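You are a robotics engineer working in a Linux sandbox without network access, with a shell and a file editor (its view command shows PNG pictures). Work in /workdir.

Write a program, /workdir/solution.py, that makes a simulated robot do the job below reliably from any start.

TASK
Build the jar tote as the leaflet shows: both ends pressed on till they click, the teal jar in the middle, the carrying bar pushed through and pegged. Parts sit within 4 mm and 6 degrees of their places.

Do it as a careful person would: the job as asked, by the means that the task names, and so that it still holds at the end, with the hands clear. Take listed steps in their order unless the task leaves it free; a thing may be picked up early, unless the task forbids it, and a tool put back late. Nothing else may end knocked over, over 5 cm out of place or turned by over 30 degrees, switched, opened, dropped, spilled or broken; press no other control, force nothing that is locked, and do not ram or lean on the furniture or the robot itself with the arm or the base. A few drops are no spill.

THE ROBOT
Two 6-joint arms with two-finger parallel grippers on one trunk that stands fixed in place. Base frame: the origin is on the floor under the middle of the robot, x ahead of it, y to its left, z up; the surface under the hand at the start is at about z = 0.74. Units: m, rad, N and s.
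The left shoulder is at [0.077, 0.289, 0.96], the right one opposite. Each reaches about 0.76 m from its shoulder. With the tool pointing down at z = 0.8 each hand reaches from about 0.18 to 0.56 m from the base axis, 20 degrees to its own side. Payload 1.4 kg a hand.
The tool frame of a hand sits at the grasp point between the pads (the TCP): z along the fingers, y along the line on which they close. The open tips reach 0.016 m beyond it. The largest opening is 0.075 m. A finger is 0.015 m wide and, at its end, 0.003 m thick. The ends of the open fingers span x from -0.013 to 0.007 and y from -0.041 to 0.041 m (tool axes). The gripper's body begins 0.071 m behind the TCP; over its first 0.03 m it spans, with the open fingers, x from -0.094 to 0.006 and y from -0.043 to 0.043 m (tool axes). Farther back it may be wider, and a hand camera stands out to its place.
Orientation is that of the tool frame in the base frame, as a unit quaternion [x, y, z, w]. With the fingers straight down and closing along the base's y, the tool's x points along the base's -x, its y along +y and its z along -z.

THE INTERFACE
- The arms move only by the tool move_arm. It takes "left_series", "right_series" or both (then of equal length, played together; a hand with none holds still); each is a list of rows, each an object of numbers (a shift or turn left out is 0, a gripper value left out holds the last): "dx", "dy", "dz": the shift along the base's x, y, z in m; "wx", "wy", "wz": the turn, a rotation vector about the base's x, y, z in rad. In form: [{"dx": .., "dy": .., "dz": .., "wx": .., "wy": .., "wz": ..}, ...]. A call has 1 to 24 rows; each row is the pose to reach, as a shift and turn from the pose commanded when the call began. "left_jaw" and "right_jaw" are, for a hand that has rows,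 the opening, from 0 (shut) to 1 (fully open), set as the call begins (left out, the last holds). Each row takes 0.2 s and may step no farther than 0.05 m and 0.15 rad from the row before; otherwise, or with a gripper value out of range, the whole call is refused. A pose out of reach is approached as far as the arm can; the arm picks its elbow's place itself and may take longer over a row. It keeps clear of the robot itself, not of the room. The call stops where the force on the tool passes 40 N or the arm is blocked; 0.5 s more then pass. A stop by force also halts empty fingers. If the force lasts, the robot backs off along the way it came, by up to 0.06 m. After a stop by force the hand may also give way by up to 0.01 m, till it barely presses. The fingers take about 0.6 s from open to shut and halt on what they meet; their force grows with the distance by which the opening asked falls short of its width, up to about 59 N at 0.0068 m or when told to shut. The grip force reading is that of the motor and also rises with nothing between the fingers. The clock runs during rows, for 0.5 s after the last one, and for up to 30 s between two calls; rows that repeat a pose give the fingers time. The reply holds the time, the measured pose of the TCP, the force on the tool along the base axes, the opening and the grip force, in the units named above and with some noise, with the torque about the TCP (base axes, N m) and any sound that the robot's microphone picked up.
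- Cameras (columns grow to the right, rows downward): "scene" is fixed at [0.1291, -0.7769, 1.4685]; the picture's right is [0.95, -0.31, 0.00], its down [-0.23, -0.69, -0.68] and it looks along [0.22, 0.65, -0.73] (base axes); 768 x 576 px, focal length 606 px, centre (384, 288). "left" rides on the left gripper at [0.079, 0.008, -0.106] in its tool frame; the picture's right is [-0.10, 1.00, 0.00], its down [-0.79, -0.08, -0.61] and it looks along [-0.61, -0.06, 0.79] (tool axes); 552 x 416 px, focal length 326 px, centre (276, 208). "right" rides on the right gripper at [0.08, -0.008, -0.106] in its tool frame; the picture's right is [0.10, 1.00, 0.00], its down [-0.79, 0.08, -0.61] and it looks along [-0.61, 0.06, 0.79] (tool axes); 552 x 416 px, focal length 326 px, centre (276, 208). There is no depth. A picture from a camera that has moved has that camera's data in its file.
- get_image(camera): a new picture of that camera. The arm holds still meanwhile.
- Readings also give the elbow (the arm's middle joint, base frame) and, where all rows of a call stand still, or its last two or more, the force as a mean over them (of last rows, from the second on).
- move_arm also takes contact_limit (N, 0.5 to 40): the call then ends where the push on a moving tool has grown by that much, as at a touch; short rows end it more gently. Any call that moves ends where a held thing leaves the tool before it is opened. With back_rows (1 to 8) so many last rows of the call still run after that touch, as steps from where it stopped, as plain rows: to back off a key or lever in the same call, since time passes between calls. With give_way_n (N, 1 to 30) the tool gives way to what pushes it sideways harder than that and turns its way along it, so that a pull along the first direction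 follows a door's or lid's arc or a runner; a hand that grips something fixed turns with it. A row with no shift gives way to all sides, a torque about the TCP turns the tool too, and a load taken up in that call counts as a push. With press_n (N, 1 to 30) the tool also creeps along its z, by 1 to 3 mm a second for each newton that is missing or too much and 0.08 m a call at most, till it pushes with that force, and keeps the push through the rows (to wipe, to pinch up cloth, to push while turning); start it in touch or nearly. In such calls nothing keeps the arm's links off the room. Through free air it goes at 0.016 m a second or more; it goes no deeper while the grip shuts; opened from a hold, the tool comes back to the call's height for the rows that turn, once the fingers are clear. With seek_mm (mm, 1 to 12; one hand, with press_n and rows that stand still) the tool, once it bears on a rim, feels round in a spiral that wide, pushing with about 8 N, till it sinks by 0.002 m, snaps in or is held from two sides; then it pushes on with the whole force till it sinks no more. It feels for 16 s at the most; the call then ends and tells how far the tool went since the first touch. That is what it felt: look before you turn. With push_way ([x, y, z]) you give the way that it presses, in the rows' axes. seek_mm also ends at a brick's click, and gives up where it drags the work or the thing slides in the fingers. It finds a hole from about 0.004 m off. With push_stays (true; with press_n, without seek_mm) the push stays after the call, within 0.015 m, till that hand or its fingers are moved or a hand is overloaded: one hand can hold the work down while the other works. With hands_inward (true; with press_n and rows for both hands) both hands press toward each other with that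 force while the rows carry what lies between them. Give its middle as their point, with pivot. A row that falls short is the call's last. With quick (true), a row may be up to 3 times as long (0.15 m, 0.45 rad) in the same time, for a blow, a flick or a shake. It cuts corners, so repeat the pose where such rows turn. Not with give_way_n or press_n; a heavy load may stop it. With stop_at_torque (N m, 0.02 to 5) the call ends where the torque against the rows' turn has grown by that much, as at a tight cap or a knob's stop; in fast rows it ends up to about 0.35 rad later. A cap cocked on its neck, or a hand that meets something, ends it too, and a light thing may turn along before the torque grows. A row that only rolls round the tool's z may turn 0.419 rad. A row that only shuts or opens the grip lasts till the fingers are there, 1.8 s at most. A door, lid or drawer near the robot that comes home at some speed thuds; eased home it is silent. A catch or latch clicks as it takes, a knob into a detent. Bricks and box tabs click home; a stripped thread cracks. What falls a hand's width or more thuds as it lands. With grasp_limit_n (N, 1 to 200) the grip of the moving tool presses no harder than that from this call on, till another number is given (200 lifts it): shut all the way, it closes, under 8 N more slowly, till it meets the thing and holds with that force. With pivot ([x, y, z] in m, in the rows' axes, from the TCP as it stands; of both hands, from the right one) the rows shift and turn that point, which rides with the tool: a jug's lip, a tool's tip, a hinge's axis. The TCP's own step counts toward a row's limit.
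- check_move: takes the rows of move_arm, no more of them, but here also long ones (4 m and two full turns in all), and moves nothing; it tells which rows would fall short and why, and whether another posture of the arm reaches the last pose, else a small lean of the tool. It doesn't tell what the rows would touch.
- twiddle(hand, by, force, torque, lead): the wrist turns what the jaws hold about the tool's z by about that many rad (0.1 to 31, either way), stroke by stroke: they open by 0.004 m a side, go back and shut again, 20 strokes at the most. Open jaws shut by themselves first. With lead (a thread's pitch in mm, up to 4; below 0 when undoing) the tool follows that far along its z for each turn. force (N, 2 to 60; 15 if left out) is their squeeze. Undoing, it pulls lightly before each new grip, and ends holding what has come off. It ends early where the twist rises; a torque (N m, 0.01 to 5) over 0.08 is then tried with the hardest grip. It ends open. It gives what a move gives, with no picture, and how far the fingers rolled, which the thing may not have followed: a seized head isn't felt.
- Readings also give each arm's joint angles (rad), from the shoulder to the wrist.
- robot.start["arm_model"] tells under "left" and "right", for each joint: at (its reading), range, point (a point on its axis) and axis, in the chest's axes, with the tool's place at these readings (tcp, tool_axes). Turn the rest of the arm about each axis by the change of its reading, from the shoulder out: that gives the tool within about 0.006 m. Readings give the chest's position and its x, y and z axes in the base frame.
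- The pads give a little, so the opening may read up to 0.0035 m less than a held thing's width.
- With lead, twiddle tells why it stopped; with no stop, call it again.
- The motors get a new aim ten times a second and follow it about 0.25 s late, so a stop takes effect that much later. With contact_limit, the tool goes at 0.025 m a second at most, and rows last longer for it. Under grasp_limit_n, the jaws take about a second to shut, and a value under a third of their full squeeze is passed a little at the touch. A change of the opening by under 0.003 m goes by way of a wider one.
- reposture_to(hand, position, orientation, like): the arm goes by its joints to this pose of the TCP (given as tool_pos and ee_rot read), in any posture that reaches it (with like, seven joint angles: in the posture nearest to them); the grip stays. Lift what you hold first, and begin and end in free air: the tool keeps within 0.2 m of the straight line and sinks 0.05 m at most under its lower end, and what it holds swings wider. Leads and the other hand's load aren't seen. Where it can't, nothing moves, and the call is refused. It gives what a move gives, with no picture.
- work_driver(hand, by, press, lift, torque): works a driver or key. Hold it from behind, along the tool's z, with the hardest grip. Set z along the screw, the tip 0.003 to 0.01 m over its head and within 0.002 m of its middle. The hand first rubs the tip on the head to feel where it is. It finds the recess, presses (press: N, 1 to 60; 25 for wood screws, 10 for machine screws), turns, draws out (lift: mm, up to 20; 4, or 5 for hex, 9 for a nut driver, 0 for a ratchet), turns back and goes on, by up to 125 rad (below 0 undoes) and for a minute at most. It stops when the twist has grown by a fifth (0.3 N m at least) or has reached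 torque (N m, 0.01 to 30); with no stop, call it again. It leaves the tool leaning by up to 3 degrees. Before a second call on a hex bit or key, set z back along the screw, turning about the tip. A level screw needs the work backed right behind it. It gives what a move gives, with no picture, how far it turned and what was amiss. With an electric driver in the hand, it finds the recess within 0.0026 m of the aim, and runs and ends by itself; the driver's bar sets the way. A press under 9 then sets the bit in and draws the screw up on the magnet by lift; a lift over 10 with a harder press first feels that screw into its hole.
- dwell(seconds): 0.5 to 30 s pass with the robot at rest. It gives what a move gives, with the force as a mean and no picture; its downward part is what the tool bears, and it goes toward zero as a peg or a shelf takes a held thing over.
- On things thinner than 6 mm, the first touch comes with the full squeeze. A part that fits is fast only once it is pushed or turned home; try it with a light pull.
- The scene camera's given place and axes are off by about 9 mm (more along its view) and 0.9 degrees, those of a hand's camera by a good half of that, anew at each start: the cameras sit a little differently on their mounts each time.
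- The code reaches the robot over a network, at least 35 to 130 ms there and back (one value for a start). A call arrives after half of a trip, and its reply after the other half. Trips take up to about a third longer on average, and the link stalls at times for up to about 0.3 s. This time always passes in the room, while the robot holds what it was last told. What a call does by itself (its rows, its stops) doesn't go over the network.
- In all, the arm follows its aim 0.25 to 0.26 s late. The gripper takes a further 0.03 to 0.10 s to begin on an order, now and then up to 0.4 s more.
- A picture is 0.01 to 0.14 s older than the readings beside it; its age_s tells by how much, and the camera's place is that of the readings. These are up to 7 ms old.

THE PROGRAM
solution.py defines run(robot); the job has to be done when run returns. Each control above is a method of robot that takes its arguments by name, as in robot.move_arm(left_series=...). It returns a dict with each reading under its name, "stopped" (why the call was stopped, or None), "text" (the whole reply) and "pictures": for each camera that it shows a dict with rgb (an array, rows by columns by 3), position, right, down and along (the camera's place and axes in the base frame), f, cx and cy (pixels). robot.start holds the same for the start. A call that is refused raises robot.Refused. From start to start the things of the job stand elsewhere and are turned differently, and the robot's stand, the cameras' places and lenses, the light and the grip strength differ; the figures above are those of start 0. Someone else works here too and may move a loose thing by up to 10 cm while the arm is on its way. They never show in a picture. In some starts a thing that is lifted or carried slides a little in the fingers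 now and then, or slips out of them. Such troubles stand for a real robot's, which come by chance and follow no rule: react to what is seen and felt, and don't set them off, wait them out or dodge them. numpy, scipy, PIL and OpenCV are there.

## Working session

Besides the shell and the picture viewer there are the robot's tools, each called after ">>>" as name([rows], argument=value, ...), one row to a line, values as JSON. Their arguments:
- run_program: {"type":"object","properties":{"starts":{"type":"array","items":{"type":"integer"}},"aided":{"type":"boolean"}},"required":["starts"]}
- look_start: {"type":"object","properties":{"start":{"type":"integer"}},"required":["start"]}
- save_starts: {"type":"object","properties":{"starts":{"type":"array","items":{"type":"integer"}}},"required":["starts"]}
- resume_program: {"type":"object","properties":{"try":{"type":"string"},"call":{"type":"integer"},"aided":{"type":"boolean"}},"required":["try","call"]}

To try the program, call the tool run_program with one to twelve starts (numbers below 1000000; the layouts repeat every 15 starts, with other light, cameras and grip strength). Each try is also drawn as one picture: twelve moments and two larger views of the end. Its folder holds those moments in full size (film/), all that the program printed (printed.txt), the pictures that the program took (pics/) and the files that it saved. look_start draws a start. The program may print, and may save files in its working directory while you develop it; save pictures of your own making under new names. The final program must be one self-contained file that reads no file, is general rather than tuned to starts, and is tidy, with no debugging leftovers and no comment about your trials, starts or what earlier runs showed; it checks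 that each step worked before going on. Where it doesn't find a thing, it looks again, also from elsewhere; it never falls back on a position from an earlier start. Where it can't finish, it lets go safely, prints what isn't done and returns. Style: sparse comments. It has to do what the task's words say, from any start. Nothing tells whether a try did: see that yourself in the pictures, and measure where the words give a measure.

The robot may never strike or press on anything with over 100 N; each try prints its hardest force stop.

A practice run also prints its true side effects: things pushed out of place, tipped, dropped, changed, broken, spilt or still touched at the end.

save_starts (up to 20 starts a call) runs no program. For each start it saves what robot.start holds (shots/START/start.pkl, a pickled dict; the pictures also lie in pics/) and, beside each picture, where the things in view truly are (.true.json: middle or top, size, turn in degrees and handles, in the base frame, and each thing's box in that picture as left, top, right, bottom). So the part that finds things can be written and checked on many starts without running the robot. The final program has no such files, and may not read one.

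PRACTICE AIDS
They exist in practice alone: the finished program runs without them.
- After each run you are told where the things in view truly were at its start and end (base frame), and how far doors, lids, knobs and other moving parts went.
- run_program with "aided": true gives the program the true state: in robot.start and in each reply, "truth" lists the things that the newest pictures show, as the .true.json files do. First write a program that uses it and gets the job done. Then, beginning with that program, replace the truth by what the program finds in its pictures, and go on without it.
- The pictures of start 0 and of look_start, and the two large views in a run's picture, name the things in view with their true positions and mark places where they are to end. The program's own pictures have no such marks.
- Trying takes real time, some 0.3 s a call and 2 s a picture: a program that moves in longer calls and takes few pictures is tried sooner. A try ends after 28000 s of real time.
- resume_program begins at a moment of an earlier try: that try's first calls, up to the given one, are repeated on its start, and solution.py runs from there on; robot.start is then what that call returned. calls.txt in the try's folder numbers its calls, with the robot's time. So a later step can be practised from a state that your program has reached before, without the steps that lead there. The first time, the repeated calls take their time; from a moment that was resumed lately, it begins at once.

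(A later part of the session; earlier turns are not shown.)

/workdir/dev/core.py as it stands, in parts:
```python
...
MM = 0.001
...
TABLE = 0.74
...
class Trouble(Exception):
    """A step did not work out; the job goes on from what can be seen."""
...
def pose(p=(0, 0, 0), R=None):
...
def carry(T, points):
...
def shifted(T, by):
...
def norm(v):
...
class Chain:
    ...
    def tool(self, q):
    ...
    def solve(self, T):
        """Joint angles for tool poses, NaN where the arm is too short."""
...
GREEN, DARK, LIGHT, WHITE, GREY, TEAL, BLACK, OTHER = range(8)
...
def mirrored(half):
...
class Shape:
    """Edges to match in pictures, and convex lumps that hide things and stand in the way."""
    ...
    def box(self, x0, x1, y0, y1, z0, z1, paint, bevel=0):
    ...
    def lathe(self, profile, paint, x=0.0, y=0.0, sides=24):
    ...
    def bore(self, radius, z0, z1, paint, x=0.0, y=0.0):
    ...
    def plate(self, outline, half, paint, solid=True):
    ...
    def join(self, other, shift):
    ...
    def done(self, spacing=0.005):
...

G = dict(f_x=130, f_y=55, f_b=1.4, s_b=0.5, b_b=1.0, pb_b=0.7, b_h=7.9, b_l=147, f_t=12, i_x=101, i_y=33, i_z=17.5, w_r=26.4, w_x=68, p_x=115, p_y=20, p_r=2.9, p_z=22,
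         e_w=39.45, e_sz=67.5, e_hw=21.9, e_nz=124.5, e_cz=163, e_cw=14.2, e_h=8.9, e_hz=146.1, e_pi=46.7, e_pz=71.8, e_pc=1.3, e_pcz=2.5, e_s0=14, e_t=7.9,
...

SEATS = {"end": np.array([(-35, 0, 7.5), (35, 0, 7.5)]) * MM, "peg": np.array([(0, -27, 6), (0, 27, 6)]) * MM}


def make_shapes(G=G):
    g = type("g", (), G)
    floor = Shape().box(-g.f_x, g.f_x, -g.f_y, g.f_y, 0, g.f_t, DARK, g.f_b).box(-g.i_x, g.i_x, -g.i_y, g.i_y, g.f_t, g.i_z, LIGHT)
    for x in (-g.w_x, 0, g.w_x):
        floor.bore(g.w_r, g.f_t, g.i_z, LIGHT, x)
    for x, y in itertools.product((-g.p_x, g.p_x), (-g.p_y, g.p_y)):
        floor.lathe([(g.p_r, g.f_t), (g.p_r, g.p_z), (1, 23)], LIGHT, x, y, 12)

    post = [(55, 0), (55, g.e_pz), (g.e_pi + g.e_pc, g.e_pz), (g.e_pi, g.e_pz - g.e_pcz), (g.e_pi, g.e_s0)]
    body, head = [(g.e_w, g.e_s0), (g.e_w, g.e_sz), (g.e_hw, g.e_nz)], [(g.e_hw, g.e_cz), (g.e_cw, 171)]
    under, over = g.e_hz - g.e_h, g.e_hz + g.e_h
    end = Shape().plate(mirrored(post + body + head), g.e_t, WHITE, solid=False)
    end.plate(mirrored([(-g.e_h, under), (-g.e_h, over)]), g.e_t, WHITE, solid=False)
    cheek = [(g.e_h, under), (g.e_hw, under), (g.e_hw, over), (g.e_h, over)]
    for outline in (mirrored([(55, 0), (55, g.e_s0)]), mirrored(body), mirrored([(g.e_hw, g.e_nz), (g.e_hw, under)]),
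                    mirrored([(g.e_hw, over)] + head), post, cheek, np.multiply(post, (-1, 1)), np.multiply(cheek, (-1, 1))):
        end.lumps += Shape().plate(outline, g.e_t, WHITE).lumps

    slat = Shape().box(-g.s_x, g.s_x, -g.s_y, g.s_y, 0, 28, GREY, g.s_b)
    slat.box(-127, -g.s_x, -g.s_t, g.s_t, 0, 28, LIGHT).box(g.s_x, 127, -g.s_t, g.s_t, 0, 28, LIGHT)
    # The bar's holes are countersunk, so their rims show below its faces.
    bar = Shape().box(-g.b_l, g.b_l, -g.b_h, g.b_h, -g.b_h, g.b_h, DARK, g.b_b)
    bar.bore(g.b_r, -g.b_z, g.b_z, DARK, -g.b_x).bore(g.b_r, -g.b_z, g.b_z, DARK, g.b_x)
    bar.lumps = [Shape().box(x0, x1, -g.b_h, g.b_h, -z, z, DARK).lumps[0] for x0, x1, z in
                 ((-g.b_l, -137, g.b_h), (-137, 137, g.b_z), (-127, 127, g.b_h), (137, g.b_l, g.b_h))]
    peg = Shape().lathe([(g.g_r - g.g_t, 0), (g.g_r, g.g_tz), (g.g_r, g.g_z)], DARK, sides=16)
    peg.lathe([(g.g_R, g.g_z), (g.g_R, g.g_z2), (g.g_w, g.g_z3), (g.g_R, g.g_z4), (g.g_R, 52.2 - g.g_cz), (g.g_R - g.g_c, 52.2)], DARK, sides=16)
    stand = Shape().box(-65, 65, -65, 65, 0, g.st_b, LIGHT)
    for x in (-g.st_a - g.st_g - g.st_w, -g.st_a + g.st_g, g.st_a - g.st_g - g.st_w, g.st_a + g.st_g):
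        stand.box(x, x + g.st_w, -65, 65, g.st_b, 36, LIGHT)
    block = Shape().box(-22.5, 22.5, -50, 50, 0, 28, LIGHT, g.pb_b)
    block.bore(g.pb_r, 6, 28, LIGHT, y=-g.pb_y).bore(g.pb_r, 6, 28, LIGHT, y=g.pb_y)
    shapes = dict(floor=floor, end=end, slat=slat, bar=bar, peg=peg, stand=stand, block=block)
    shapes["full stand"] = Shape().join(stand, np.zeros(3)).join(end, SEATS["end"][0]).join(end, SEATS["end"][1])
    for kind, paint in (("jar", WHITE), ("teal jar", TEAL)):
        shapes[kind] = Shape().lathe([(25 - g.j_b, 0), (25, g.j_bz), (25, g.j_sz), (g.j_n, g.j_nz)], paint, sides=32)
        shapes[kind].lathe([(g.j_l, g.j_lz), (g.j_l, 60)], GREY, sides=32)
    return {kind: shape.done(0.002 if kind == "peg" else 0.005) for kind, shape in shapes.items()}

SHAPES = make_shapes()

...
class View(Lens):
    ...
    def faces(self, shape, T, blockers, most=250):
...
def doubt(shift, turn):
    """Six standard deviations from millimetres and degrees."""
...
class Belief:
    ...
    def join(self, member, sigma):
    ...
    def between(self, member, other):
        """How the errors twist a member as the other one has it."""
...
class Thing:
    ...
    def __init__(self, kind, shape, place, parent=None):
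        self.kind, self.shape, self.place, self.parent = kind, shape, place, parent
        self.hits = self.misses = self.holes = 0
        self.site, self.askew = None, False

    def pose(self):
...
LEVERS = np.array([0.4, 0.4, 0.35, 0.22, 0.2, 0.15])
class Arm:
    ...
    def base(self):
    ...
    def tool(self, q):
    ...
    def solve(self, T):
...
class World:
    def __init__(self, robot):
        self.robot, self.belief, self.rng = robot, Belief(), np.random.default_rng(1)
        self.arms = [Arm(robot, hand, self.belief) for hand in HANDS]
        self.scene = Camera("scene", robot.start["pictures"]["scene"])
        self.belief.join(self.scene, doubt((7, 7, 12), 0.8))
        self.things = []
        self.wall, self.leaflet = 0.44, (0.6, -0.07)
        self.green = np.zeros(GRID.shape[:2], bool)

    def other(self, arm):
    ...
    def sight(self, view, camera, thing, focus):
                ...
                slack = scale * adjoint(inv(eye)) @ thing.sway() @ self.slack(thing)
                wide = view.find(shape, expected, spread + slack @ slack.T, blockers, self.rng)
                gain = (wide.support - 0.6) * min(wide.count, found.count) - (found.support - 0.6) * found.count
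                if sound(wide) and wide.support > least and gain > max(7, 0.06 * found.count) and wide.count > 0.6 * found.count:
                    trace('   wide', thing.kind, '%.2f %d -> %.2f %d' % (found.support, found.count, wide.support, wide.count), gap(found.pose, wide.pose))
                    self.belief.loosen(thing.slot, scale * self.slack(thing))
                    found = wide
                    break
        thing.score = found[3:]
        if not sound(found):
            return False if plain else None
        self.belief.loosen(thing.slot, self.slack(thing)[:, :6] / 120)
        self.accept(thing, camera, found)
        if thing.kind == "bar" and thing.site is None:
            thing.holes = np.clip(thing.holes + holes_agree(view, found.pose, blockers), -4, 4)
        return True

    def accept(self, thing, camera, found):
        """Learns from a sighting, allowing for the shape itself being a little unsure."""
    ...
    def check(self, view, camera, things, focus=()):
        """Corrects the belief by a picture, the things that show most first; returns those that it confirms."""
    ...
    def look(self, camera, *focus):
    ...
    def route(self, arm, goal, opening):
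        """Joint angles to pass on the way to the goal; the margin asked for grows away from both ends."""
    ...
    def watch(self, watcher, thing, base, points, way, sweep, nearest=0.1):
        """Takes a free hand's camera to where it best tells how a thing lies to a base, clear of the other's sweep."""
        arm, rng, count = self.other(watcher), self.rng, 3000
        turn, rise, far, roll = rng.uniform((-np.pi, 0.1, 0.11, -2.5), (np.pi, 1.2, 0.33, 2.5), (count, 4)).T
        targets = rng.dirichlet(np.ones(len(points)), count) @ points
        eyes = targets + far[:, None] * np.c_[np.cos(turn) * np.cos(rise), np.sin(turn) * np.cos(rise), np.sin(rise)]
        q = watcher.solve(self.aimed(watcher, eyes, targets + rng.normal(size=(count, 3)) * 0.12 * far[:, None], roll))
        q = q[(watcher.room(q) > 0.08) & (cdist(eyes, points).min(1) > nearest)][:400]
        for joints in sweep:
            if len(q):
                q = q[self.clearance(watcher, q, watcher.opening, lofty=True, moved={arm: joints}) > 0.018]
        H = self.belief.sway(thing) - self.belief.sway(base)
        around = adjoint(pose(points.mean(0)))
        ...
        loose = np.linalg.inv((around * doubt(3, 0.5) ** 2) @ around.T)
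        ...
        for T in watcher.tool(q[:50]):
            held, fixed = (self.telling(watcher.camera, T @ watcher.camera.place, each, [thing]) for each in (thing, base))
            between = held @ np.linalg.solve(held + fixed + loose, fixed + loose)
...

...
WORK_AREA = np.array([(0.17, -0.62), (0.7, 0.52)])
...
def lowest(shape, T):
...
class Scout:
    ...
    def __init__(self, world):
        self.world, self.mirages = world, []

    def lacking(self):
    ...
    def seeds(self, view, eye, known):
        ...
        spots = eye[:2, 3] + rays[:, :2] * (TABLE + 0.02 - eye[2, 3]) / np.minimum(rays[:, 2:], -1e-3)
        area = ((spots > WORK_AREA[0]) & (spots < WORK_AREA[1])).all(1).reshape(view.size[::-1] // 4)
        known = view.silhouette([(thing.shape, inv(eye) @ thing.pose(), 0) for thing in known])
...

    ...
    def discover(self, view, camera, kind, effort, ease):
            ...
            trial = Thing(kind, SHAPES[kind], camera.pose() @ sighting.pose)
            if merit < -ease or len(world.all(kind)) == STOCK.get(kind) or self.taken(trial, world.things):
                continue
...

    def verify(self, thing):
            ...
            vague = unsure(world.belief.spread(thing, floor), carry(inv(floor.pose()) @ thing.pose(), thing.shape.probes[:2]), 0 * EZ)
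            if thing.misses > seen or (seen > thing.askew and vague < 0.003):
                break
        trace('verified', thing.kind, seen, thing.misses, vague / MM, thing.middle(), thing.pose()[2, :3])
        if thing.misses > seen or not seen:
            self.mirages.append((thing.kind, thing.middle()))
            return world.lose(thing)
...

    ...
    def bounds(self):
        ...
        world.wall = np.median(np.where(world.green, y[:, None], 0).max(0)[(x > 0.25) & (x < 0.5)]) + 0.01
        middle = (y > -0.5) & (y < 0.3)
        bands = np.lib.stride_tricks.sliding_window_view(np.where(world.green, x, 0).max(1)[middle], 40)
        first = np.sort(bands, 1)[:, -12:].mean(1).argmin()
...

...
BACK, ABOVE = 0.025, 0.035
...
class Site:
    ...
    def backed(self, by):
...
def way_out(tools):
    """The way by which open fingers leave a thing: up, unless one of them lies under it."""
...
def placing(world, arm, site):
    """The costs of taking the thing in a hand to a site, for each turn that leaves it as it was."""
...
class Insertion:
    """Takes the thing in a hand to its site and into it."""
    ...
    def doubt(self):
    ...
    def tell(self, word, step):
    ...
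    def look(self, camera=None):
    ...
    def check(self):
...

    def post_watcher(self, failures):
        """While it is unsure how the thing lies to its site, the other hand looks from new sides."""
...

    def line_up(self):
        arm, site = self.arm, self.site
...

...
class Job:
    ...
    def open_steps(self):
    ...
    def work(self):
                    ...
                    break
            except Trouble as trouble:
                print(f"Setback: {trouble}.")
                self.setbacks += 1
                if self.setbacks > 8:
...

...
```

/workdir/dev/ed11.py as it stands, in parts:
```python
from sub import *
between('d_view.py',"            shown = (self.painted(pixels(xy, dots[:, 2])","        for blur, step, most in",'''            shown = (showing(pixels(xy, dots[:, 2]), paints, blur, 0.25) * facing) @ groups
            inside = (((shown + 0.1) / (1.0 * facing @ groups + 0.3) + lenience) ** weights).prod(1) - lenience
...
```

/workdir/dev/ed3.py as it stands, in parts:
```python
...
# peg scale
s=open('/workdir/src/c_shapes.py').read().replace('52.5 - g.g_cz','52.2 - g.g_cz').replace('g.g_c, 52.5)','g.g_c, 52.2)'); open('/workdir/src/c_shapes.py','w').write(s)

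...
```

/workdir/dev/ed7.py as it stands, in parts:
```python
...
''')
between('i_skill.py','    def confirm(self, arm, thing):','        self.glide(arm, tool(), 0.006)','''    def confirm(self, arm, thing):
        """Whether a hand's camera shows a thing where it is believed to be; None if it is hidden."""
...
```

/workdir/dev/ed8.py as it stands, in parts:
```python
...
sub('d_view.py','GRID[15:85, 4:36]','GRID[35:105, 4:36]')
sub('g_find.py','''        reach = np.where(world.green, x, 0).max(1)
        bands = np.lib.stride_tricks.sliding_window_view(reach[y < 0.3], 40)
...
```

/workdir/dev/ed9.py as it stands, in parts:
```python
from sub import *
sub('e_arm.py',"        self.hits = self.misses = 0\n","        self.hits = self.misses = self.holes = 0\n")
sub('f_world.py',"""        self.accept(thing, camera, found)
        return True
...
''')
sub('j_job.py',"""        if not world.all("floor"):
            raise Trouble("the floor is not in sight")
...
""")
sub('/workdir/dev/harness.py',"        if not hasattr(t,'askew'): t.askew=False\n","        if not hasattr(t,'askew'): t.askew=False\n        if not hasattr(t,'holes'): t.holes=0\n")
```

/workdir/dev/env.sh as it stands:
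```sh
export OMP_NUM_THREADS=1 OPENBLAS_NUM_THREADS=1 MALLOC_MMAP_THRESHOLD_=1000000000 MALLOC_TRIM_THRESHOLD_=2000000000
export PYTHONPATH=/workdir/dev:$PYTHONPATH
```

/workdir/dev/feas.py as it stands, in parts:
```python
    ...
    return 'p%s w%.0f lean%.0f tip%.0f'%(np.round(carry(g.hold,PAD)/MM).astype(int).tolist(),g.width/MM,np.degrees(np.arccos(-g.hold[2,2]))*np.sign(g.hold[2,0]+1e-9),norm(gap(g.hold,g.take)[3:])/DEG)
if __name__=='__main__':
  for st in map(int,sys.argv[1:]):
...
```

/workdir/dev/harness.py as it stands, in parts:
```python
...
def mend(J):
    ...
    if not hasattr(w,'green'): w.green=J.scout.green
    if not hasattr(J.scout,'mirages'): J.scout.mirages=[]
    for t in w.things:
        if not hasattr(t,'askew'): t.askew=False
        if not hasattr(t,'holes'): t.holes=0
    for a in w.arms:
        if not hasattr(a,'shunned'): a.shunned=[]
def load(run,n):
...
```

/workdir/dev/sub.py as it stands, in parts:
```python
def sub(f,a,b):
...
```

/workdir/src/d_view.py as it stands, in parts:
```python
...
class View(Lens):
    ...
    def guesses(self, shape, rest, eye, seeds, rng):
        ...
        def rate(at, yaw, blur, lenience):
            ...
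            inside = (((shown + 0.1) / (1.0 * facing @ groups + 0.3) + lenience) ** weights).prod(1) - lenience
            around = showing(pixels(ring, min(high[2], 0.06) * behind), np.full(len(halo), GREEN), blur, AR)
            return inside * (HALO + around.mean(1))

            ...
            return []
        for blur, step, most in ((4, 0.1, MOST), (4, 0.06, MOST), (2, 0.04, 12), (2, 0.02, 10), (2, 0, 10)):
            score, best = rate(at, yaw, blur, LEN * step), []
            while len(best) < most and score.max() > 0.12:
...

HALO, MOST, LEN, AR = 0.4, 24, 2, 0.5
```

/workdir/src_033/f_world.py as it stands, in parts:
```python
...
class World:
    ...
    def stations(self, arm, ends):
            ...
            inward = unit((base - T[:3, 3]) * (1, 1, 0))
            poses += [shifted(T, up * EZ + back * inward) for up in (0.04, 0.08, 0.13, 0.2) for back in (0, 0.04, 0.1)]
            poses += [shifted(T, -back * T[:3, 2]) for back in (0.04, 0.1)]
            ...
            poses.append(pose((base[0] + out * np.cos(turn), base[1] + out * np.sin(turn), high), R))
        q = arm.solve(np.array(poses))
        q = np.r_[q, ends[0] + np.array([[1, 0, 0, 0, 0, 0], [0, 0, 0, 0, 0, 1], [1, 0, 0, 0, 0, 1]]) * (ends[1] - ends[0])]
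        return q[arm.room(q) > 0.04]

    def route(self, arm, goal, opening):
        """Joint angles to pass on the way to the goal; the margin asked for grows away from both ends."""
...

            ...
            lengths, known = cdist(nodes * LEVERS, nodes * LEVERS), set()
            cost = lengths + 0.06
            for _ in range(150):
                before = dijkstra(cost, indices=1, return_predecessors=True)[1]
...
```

```bash
cd /workdir/dev; . ./env.sh; cat > t_low.py <<'EOF'
import sys,glob,time
from harness import *
import core; core.trace=lambda *a:None
rows=[]; t0=time.process_time()
for run in sys.argv[1:]:
    for ck in sorted(int(f.split('ck')[-1][:-4]) for f in glob.glob('/workdir/runs/%s/ck*.pkl'%run)):
        J=load(run,ck); w=J.world; arms=[a for a in w.arms if a.held and not a.held.site and a.opening>.004]
        if not arms or not J.open_steps(): continue
        arm=arms[0]; sites=J.open_steps()[0]
        if sites[0].kind!=arm.held.kind: continue
        costs=[placing(w,arm,s).min() for s in sites]
        if np.isinf(min(costs)): continue
        site=sites[np.argmin(costs)]; ins=Insertion(J.fitter,arm,site)
        way=w.route(arm,arm.solve(ins.tool(site.hover)),arm.opening)
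        if way is None: continue
        path=np.concatenate([np.linspace(a,b,12) for a,b in zip(way,way[1:])]); T=arm.tool(path)@arm.held.place
        h=np.array([lowest(arm.held.shape,t)-TABLE for t in T]); x=np.array([carry(t,arm.held.shape.middle)[0] for t in T])
        rows.append((arm.held.kind,len(way),h.max(),h[-1],x.min(),min(x[0],x[-1]),norm(np.diff(way,axis=0)*LEVERS).sum()))
for k in ('end','slat','jar','teal jar','bar','peg'):
    a=np.array([r[1:] for r in rows if r[0]==k]); print(k,len(a),'nodes %.1f'%a[:,0].mean(),'top',np.percentile(a[:,1],[50,80,100])*100,'end %.0f'%(100*a[:,2].mean()),'x in',np.percentile(a[:,4]-a[:,3],[50,80,100])*100,'len %.2f'%a[:,5].mean())
print(time.process_time()-t0)
EOF
R="033_start202 033_start208 033_start209 033_start210 033_start211 033_start212 033_start213 033_start214"; python t_low.py $R
```

```text
end 16 nodes 3.4 top [14.45 18.01 25.99] end 5 x in [0.1  5.55 8.95] len 0.53
slat 28 nodes 3.6 top [21.63 26.13 32.86] end 10 x in [0.6  3.32 8.87] len 0.60
jar 15 nodes 3.7 top [21.71 27.09 32.07] end 9 x in [ 1.78  3.72 14.71] len 0.67
teal jar 7 nodes 3.7 top [22.1  26.93 28.85] end 9 x in [0.   0.43 2.27] len 0.69
bar 8 nodes 3.0 top [19.22 23.94 28.6 ] end 15 x in [3.22 5.58 8.07] len 0.55
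peg 14 nodes 3.6 top [22.74 25.9  27.14] end 19 x in [0.   1.33 5.18] len 0.73
15.054350702
```

```bash
cd /workdir/dev; . ./env.sh; cat > ed12.py <<'EOF'
from sub import *
sub('f_world.py',"""        q = arm.solve(np.array(poses))
        q = np.r_[q, ends[0]""","""        for T in arm.tool(np.linspace(*ends, 42)[1:-1]):
            poses.append(shifted(T, self.rng.uniform((-0.1, -0.1, 0), (0.06, 0.1, 0.12))))
        q = arm.solve(np.array(poses))
        q = np.r_[q, ends[0]""")
sub('f_world.py',"for up in (0.04, 0.08, 0.13, 0.2) for back","for up in (0.03, 0.055, 0.08, 0.13, 0.2) for back")
sub('f_world.py',"    def route(self, arm, goal, opening):",'''    def exposure(self, arm, q):
        """The cost of holding a load high up, or near the table's edge, at each row of joint angles."""
        if arm.held is None:
            return np.zeros(len(q))
        places = arm.tool(q) @ arm.held.place
        points = arm.held.shape.probes @ places[:, :3, :3].transpose(0, 2, 1) + places[:, None, :3, 3]
        return 3 * np.maximum(points[..., 2].min(1) - TABLE - 0.1, 0) + 2 * np.maximum(0.33 - points[..., 0].mean(1), 0)

    def route(self, arm, goal, opening):''')
sub('f_world.py',"""            cost = lengths + 0.06
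""","""            cost = lengths + 0.06 + np.maximum.outer(*2 * [self.exposure(arm, nodes)]) * (0.5 + 3 * lengths)
""")
sub('d_view.py',"\n\nHALO, MOST, LEN, AR = 0.4, 24, 2, 0.5\n","")
sub('d_view.py',"(HALO + around","(0.4 + around")
sub('d_view.py',"((4, 0.1, MOST), (4, 0.06, MOST),","((4, 0.1, 24), (4, 0.06, 24),")
sub('d_view.py',"LEN * step","2 * step")
sub('d_view.py',"blur, AR)","blur, 0.5)")
EOF
python ed12.py; python build.py; cp x_main.py ../solution.py; R="033_start202 033_start208 033_start209 033_start210 033_start211 033_start212 033_start213 033_start214"; python t_low.py $R
```

```text
2567 lines
end 16 nodes 3.9 top [10.76 11.39 15.65] end 5 x in [0.17 3.19 6.62] len 0.52
slat 28 nodes 4.0 top [15.77 21.62 24.33] end 10 x in [0.   3.43 5.95] len 0.62
jar 15 nodes 4.6 top [14.61 16.35 17.28] end 9 x in [0.1  8.17 9.37] len 0.70
teal jar 7 nodes 4.4 top [14.12 14.52 18.32] end 9 x in [1.45 1.55 5.16] len 0.71
bar 8 nodes 3.8 top [15.04 15.05 15.07] end 15 x in [2.84 6.01 6.89] len 0.51
peg 14 nodes 4.0 top [18.83 21.79 22.24] end 19 x in [0.   0.27 1.05] len 0.73
28.927510355000003
```

```bash
cd /workdir/runs; awk '/^\[(27[0-9]|28[0-9]|29[0-9]|30[0-9]) /' 033_start210/live.txt | cut -c1-220
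```

```text
[270 t562 c82] look right flo+*0.88/0.7/1076 jar+*0.89/0.7/116
[270 t562 c82] left [ 0.  -0.   0.  -0.1  0.1 -0. ] 0 True
[270 t562 c82] == checkpoint 17
[270 t562 c82] holes 4 [-0.  0.  1.]
[270 t562 c83] plan bar's first end 1.526 right [30.  0.  2.] [ 0.  0. -1.] tip 0
[273 t570 c83] look right flo+1.01/0.8/255 bar+*1.02/0.9/202
[273 t570 c83] confirm [0.59 0.22 0.14]
[275 t573 c83] look right flo+1.00/0.9/237 bar+*1.02/0.9/209
[275 t573 c83] confirm [ 0.28  0.15 -0.12]
[276 t575 c83] at grasp [ 0.6 -0.2  1.  -0.  -0.  -0.2]
[277 t577 c83] width 0.0148
[279 t580 c84] look right flo+1.01/0.9/260 bar+*1.03/0.7/146
[279 t580 c84] hold [ 0.5 -0.1 -0.2 -0.   0.2  0. ]
[279 t580 c84] == checkpoint 18
[279 t580 c84] holes 4 [-0.  0.  1.]
[282 t587 c84] look right flo?* bar+*0.96/0.7/146 end?* end?*
[282 t587 c84]    hover [[1.8, -0.5, -0.8]] tilt [-0.1  0.1  0. ] sd 2.15 [np.float64(-0.0), np.float64(-0.0)] F [ 3.3 -1.5 -0.6]
[284 t589 c84] look right flo?* bar+*0.98/0.6/145 end?* end?*
[284 t589 c85] watch 99 [0.6  0.68 0.71 0.72]
[287 t596 c85] look left flo?* bar+*0.84/0.5/31 end+*0.92/0.9/83 end?*
[287 t596 c85]    view [[0.4, 2.9, -0.8]] tilt [ 0.1 -0.   0.2] sd 0.54 [np.float64(-0.0), np.float64(-0.0)] F [ 2.2 -2.   0.5]
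[287 t596 c86] watch 114 [0.47 0.49 0.5  0.53]
[290 t603 c87] look left flo?* bar+*0.77/0.5/38 end+*0.84/0.7/142 end?*
[290 t603 c87]    view [[-0.2, 3.1, -1.0]] tilt [ 0.2 -0.1  0.2] sd 0.31 [np.float64(-0.0), np.float64(-0.0)] F [ 2.2 -2.   0.5]
[290 t603 c87] watch 112 [0.41 0.41 0.42 0.42]
[293 t612 c88] look left flo?* bar+*0.70/0.5/19 end+*0.96/0.9/89 end?*
[293 t612 c88]    view [[-0.3, 3.2, -0.9]] tilt [ 0.2 -0.2  0.2] sd 0.30 [np.float64(-0.1), np.float64(-0.0)] F [ 2.2 -2.   0.5]
[293 t612 c88] TROUBLE the bar's first end cannot be seen going in
[293 t612 c88] == checkpoint 19
[293 t612 c88] holes 4 [0. 0. 1.]
[295 t614 c88] look right flo?* bar+*0.98/0.7/144 end?* end?*
[295 t614 c88]    hover [[-0.1, 0.4, 0.6]] tilt [ 0.  -0.2 -0.1] sd 0.60 [np.float64(-0.1), np.float64(-0.0)] F [-2.2  1.4 -0.5]
[297 t616 c88] look right flo?* bar+*0.99/0.7/144 end?* end?*
[297 t616 c89] watch 105 [0.42 0.47 0.48 0.52]
[301 t628 c90] look left flo+*0.82/0.4/249 bar+*0.81/0.5/23 end+*0.91/0.9/189 end?*
[301 t628 c90]    view [[-0.1, -1.3, -0.1]] tilt [-0.2  0.1 -0.1] sd 0.38 [np.float64(-0.0), np.float64(-0.0)] F [ 1.8 -0.6 -0.1]
[301 t628 c90]    high [[-0.1, -1.3, -0.1]] tilt [-0.2  0.1 -0.1] sd 0.38 [np.float64(-0.0), np.float64(-0.0)] F [ 1.8 -0.6 -0.1]
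[302 t631 c90]    near [[0.1, 1.5, 0.3]] tilt [0.  0.  0.2] sd 0.51 [np.float64(-0.0), np.float64(-0.0)] F [ 1.7 -1.1 -0.7]
[304 t634 c90]    near [[-0.3, 0.4, -1.0]] tilt [ 0.1 -0.  -0.1] sd 0.67 [np.float64(-0.0), np.float64(-0.0)] F [ 3.1 -2.3 -0.5]
[306 t637 c90]    near [[-0.9, -0.4, 0.2]] tilt [-0.  -0.1 -0.1] sd 0.78 [np.float64(-0.0), np.float64(-0.0)] F [ 0.2 -0.7 -1.1]
[307 t637 c90] look left flo+*0.79/0.4/247 bar+*0.80/0.5/25 end+*0.90/0.9/191 end?*
[307 t637 c90]    seen [[-0.9, -0.7, 0.7]] tilt [-0.2 -0.  -0.1] sd 0.40 [np.float64(-0.0), np.float64(-0.0)] F [ 0.2 -0.7 -1.1]
[309 t640 c90]    near [[-0.7, -0.2, -0.4]] tilt [-0.1 -0.  -0.1] sd 0.61 [np.float64(-0.0), np.float64(-0.0)] F [ 2.4 -1.1 -0.9]
```

```bash
cd /workdir/dev; . ./env.sh; cat > ed13.py <<'EOF'
from sub import *
import re,glob
# finder
sub('g_find.py',"        self.world, self.mirages = world, []\n","        self.world, self.mirages, self.area = world, [], WORK_AREA.copy()\n")
sub('g_find.py',"((spots > WORK_AREA[0]) & (spots < WORK_AREA[1]))","((spots > self.area[0]) & (spots < self.area[1]))")
sub('g_find.py',"        middle = (y > -0.5) & (y < 0.3)\n","        self.area[1, 1] = world.wall\n        middle = (y > -0.5) & (y < 0.3)\n")
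sub('g_find.py',"            if merit < -ease or len(","            if merit < -ease * (2.5 if askew == 0.25 else 1) or len(")
sub('g_find.py',"        if thing.misses > seen or not seen:\n","        if thing.misses > seen or not seen or thing.clearest < 0.75:\n")
sub('g_find.py',"            if thing.misses > seen or (seen > thing.askew and vague < 0.003):","            if thing.misses > seen or (seen > thing.askew and vague < 0.003 and thing.clearest > 0.75):")
sub('e_arm.py',"self.hits = self.misses = self.holes = 0","self.hits = self.misses = self.clearest = self.holes = 0")
sub('f_world.py',"""        self.accept(thing, camera, found)
        if thing.kind == "bar" """,'''        self.accept(thing, camera, found)
        thing.clearest = max(thing.clearest, found.support)
        if thing.kind == "bar" ''')
sub('/workdir/dev/harness.py',"        if not hasattr(t,'holes'): t.holes=0\n","        if not hasattr(t,'holes'): t.holes=0\n        if not hasattr(t,'clearest'): t.clearest=1\n")
sub('/workdir/dev/harness.py',"    if not hasattr(J.scout,'mirages')","    if not hasattr(J.scout,'area'): J.scout.area=WORK_AREA.copy()\n    if not hasattr(J.scout,'mirages')")
# the bar's way in is seen when an end is
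between('i_skill.py',"    def post_watcher(self, failures):","    def line_up(self):",'''    def sighted(self):
        return self.thing in self.seen and not self.seen.isdisjoint([self.site.base, *self.gates])

    def post_watcher(self, failures):
        """While it is unsure how the thing lies to its site, the other hand looks from new sides."""
        world, site = self.world, self.site
        for views in range(3):
            unseen = self.thing.misses or site.base.misses or not self.sighted()
            if unseen or self.doubt() > 0.85 * site.play * (1 + views / 5) or (failures % 2 and not views):
                home = self.tool(site.stages[-1][-1])
                sweep = self.arm.solve(np.array([self.tool(site.hover), home, shifted(home, ABOVE * way_out(home))]))
                keys, way = carry(site.pose() @ site.ready, site.keys), site.pose()[:3, :3] @ site.way
                self.watcher = world.watch(world.other(self.arm), self.thing, site.base, keys, way, sweep) or self.watcher
                self.look()
                self.tell('view', site.backed(0.009))
        self.check()
        if not self.sighted():
            raise Trouble(f"the {site.name} cannot be seen going in")

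''')
# shapes with their measures written in
between('c_shapes.py',"G = dict(f_x=130","SHAPES = make_shapes()",'''SEATS = {"end": np.array([(-35, 0, 7.5), (35, 0, 7.5)]) * MM, "peg": np.array([(0, -27, 6), (0, 27, 6)]) * MM}


def floor_shape():
    floor = Shape().box(-130, 130, -55, 55, 0, 12, DARK, 1.4).box(-101, 101, -33, 33, 12, 17.5, LIGHT)
    for x in (-68, 0, 68):
        floor.bore(26.4, 12, 17.5, LIGHT, x)
    for x, y in itertools.product((-115, 115), (-20, 20)):
        floor.lathe([(2.9, 12), (2.9, 22), (1, 23)], LIGHT, x, y, 12)
    return floor


def end_shape():
    post = [(55, 0), (55, 71.8), (48, 71.8), (46.7, 69.3), (46.7, 14)]
    body, head = [(39.45, 14), (39.45, 67.5), (21.9, 124.5)], [(21.9, 163), (14.2, 171)]
    cheek = [(8.9, 137.2), (21.9, 137.2), (21.9, 155), (8.9, 155)]
    end = Shape().plate(mirrored(post + body + head), 7.9, WHITE, solid=False)
    end.plate(mirrored([(-8.9, 137.2), (-8.9, 155)]), 7.9, WHITE, solid=False)
    middles = [(55, 0), (55, 14)], body, [(21.9, 124.5), (21.9, 137.2)], [(21.9, 155)] + head
    for outline in [*map(mirrored, middles), post, cheek, np.multiply(post, (-1, 1)), np.multiply(cheek, (-1, 1))]:
        end.lumps += Shape().plate(outline, 7.9, WHITE).lumps
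    return end


def slat_shape():
    slat = Shape().box(-105.9, 105.9, -5.9, 5.9, 0, 28, GREY, 0.5)
    return slat.box(-127, -105.9, -2.95, 2.95, 0, 28, LIGHT).box(105.9, 127, -2.95, 2.95, 0, 28, LIGHT)


def bar_shape():
    """The holes are countersunk, so their rims show below the bar's faces."""
    bar = Shape().box(-147, 147, -7.9, 7.9, -7.9, 7.9, DARK, 1)
    bar.bore(3.5, -7.4, 7.4, DARK, -132).bore(3.5, -7.4, 7.4, DARK, 132)
    bar.lumps = [Shape().box(x0, x1, -7.9, 7.9, -z, z, DARK).lumps[0]
                 for x0, x1, z in ((-147, -137, 7.9), (-137, 137, 7.4), (-127, 127, 7.9), (137, 147, 7.9))]
    return bar


def peg_shape():
    shank = [(2.13, 0), (2.88, 0.9), (2.88, 21.7)]
    head = [(6.9, 21.7), (6.9, 29.6), (5.27, 33.9), (6.9, 39.2), (6.9, 50.55), (5.5, 52.2)]
    return Shape().lathe(shank, DARK, sides=16).lathe(head, DARK, sides=16)


def jar_shape(paint):
    jar = Shape().lathe([(19.7, 0), (25, 4.1), (25, 40), (20.6, 48.5)], paint, sides=32)
    return jar.lathe([(21.35, 49), (21.35, 60)], GREY, sides=32)


def stand_shape():
    stand = Shape().box(-65, 65, -65, 65, 0, 7.5, LIGHT)
    for x in (-55.8, -26.2, 14.2, 43.8):
        stand.box(x, x + 12, -65, 65, 7.5, 36, LIGHT)
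    return stand


def block_shape():
    block = Shape().box(-22.5, 22.5, -50, 50, 0, 28, LIGHT, 0.7)
    return block.bore(4.3, 6, 28, LIGHT, y=-27).bore(4.3, 6, 28, LIGHT, y=27)


def make_shapes():
    shapes = {"floor": floor_shape(), "end": end_shape(), "slat": slat_shape(), "bar": bar_shape(),
              "peg": peg_shape(), "stand": stand_shape(), "block": block_shape(),
              "full stand": stand_shape().join(end_shape(), SEATS["end"][0]).join(end_shape(), SEATS["end"][1]),
              "jar": jar_shape(WHITE), "teal jar": jar_shape(TEAL)}
    return {kind: shape.done(0.002 if kind == "peg" else 0.005) for kind, shape in shapes.items()}


''')
sub('j_job.py',"""            except Trouble as trouble:
                print(f"Setback: {trouble}.")
                self.setbacks += 1""","""            except Exception as trouble:
                print(f"Setback: {trouble}.")
                self.setbacks += 1""")
sub('j_job.py',"""            except Trouble as trouble:
                print(f"Setback: {trouble}.")
""","""            except Exception as trouble:
                print(f"Setback: {trouble}.")
""")
sub('f_world.py',"        self.wall, self.leaflet = 0.44, (0.6, -0.07)\n","        # Until the table's edges have been seen, the wall and the leaflet count as close by.\n        self.wall, self.leaflet = 0.44, (0.6, -0.07)\n")
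EOF
python ed13.py; cat > build.py <<'EOF'
"build.py: dev core; build.py final: self-contained solution.py without the dev-only statements"
import glob,sys,ast
def text():
    return "\n".join(open(f).read().rstrip('\n')+"\n\n" for f in sorted(glob.glob('/workdir/src/*.py'))).replace('\n\n\n\n','\n\n\n').rstrip('\n')+'\n'
def strip(t):
    lines=t.split('\n'); kill=set()
    for n in ast.walk(ast.parse(t)):
        dev=isinstance(n,ast.Expr) and isinstance(n.value,ast.Call) and ast.unparse(n.value.func) in ('trace','self.tell')
        dev|=isinstance(n,ast.Assign) and ast.unparse(n.targets[0])=='thing.score'
        if dev: kill|=set(range(n.lineno-1,n.end_lineno))
        if isinstance(n,ast.FunctionDef) and n.name in ('trace','tell'): kill|=set(range(n.lineno-1,n.end_lineno+(2 if n.name=='trace' else 1)))
    out='\n'.join(l.rstrip() for i,l in enumerate(lines) if i not in kill); ast.parse(out); return out
if __name__=='__main__':
    t=text()
    open('/workdir/dev/core.py','w').write(t)
    if sys.argv[1:]:
        t=strip(t)+'\n\n'+open('/workdir/dev/footer.py').read(); open('/workdir/solution.py','w').write(t)
    else: open('/workdir/solution.py','w').write(open('/workdir/dev/x_main.py').read())
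    print(t.count('\n'),'lines')
EOF
python build.py final; cp ../solution.py /tmp/old/final.py; cd /tmp/old; PYTHONPATH= python - <<'EOF'
import core,final,numpy as np
for k in core.SHAPES:
    a,b=core.SHAPES[k],final.SHAPES[k]
    print(k,abs(np.array(a.edges)-np.array(b.edges)).max(),a.planes.shape==b.planes.shape and abs(a.planes-b.planes).max(),len(a.dots),len(b.dots))
EOF
grep -n "trace\|tell(\|score" /workdir/solution.py | head -20
```

```text
2569 lines
643:            score = (self.painted(u[:, len(rim):], shape.dot_paint[faces], blur).mean(1) - 0.002 * (draws ** 2).sum(1)
645:            best = draws[np.argsort(-score)[:16]]
702:        if np.trace(squares @ scope) > 2 ** 2:
758:            score, best = rate(at, yaw, blur, 2 * step), []
759:            while len(best) < most and score.max() > 0.12:
760:                best.append(score.argmax())
761:                score[abs(at - at[best[-1]]) + 0.3 * shape.radius * abs(wrap(yaw - yaw[best[-1]], np.pi)) < 0.025] = 0
1234:        return np.sqrt(np.trace(across @ self.belief.spread(thing, camera) @ across.T))
1498:        scores = []
1502:            scores.append(unsure(np.linalg.solve(np.eye(6) + spread @ between, spread), points, way))
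1503:        for best in np.argsort(scores)[:3]:Traceback (most recent call last):
  File "<stdin>", line 1, in <module>
  File "/tmp/old/core.py", line 6, in <module>
    import cv2
ModuleNotFoundError: No module named 'cv2'
```

```bash
cd /tmp/old; python - <<'EOF'
import core,final,numpy as np
print(core.__file__)
for k in core.SHAPES:
    a,b=core.SHAPES[k],final.SHAPES[k]
    print(k,abs(np.array(a.edges)-np.array(b.edges)).max(),a.planes.shape==b.planes.shape and abs(a.planes-b.planes).max(),len(a.dots),len(b.dots))
EOF
cd /workdir/dev; . ./env.sh; sed -i 's/^PLAN=.*/PLAN={}/' x_main.py; python build.py
```

```text
/tmp/old/core.py
floor 0.0 0.0 2824 2824
end 0.0 0.0 1488 1488
slat 0.0 0.0 816 816
bar 0.0 0.0 1069 1069
peg 1.6653345369377348e-15 0.0 476 476
stand 0.0 0.0 2803 2803
block 0.0 0.0 685 685
full stand 0.0 0.0 5549 5549
jar 0.0 0.0 590 590
teal jar 0.0 0.0 590 590
2593 lines
```

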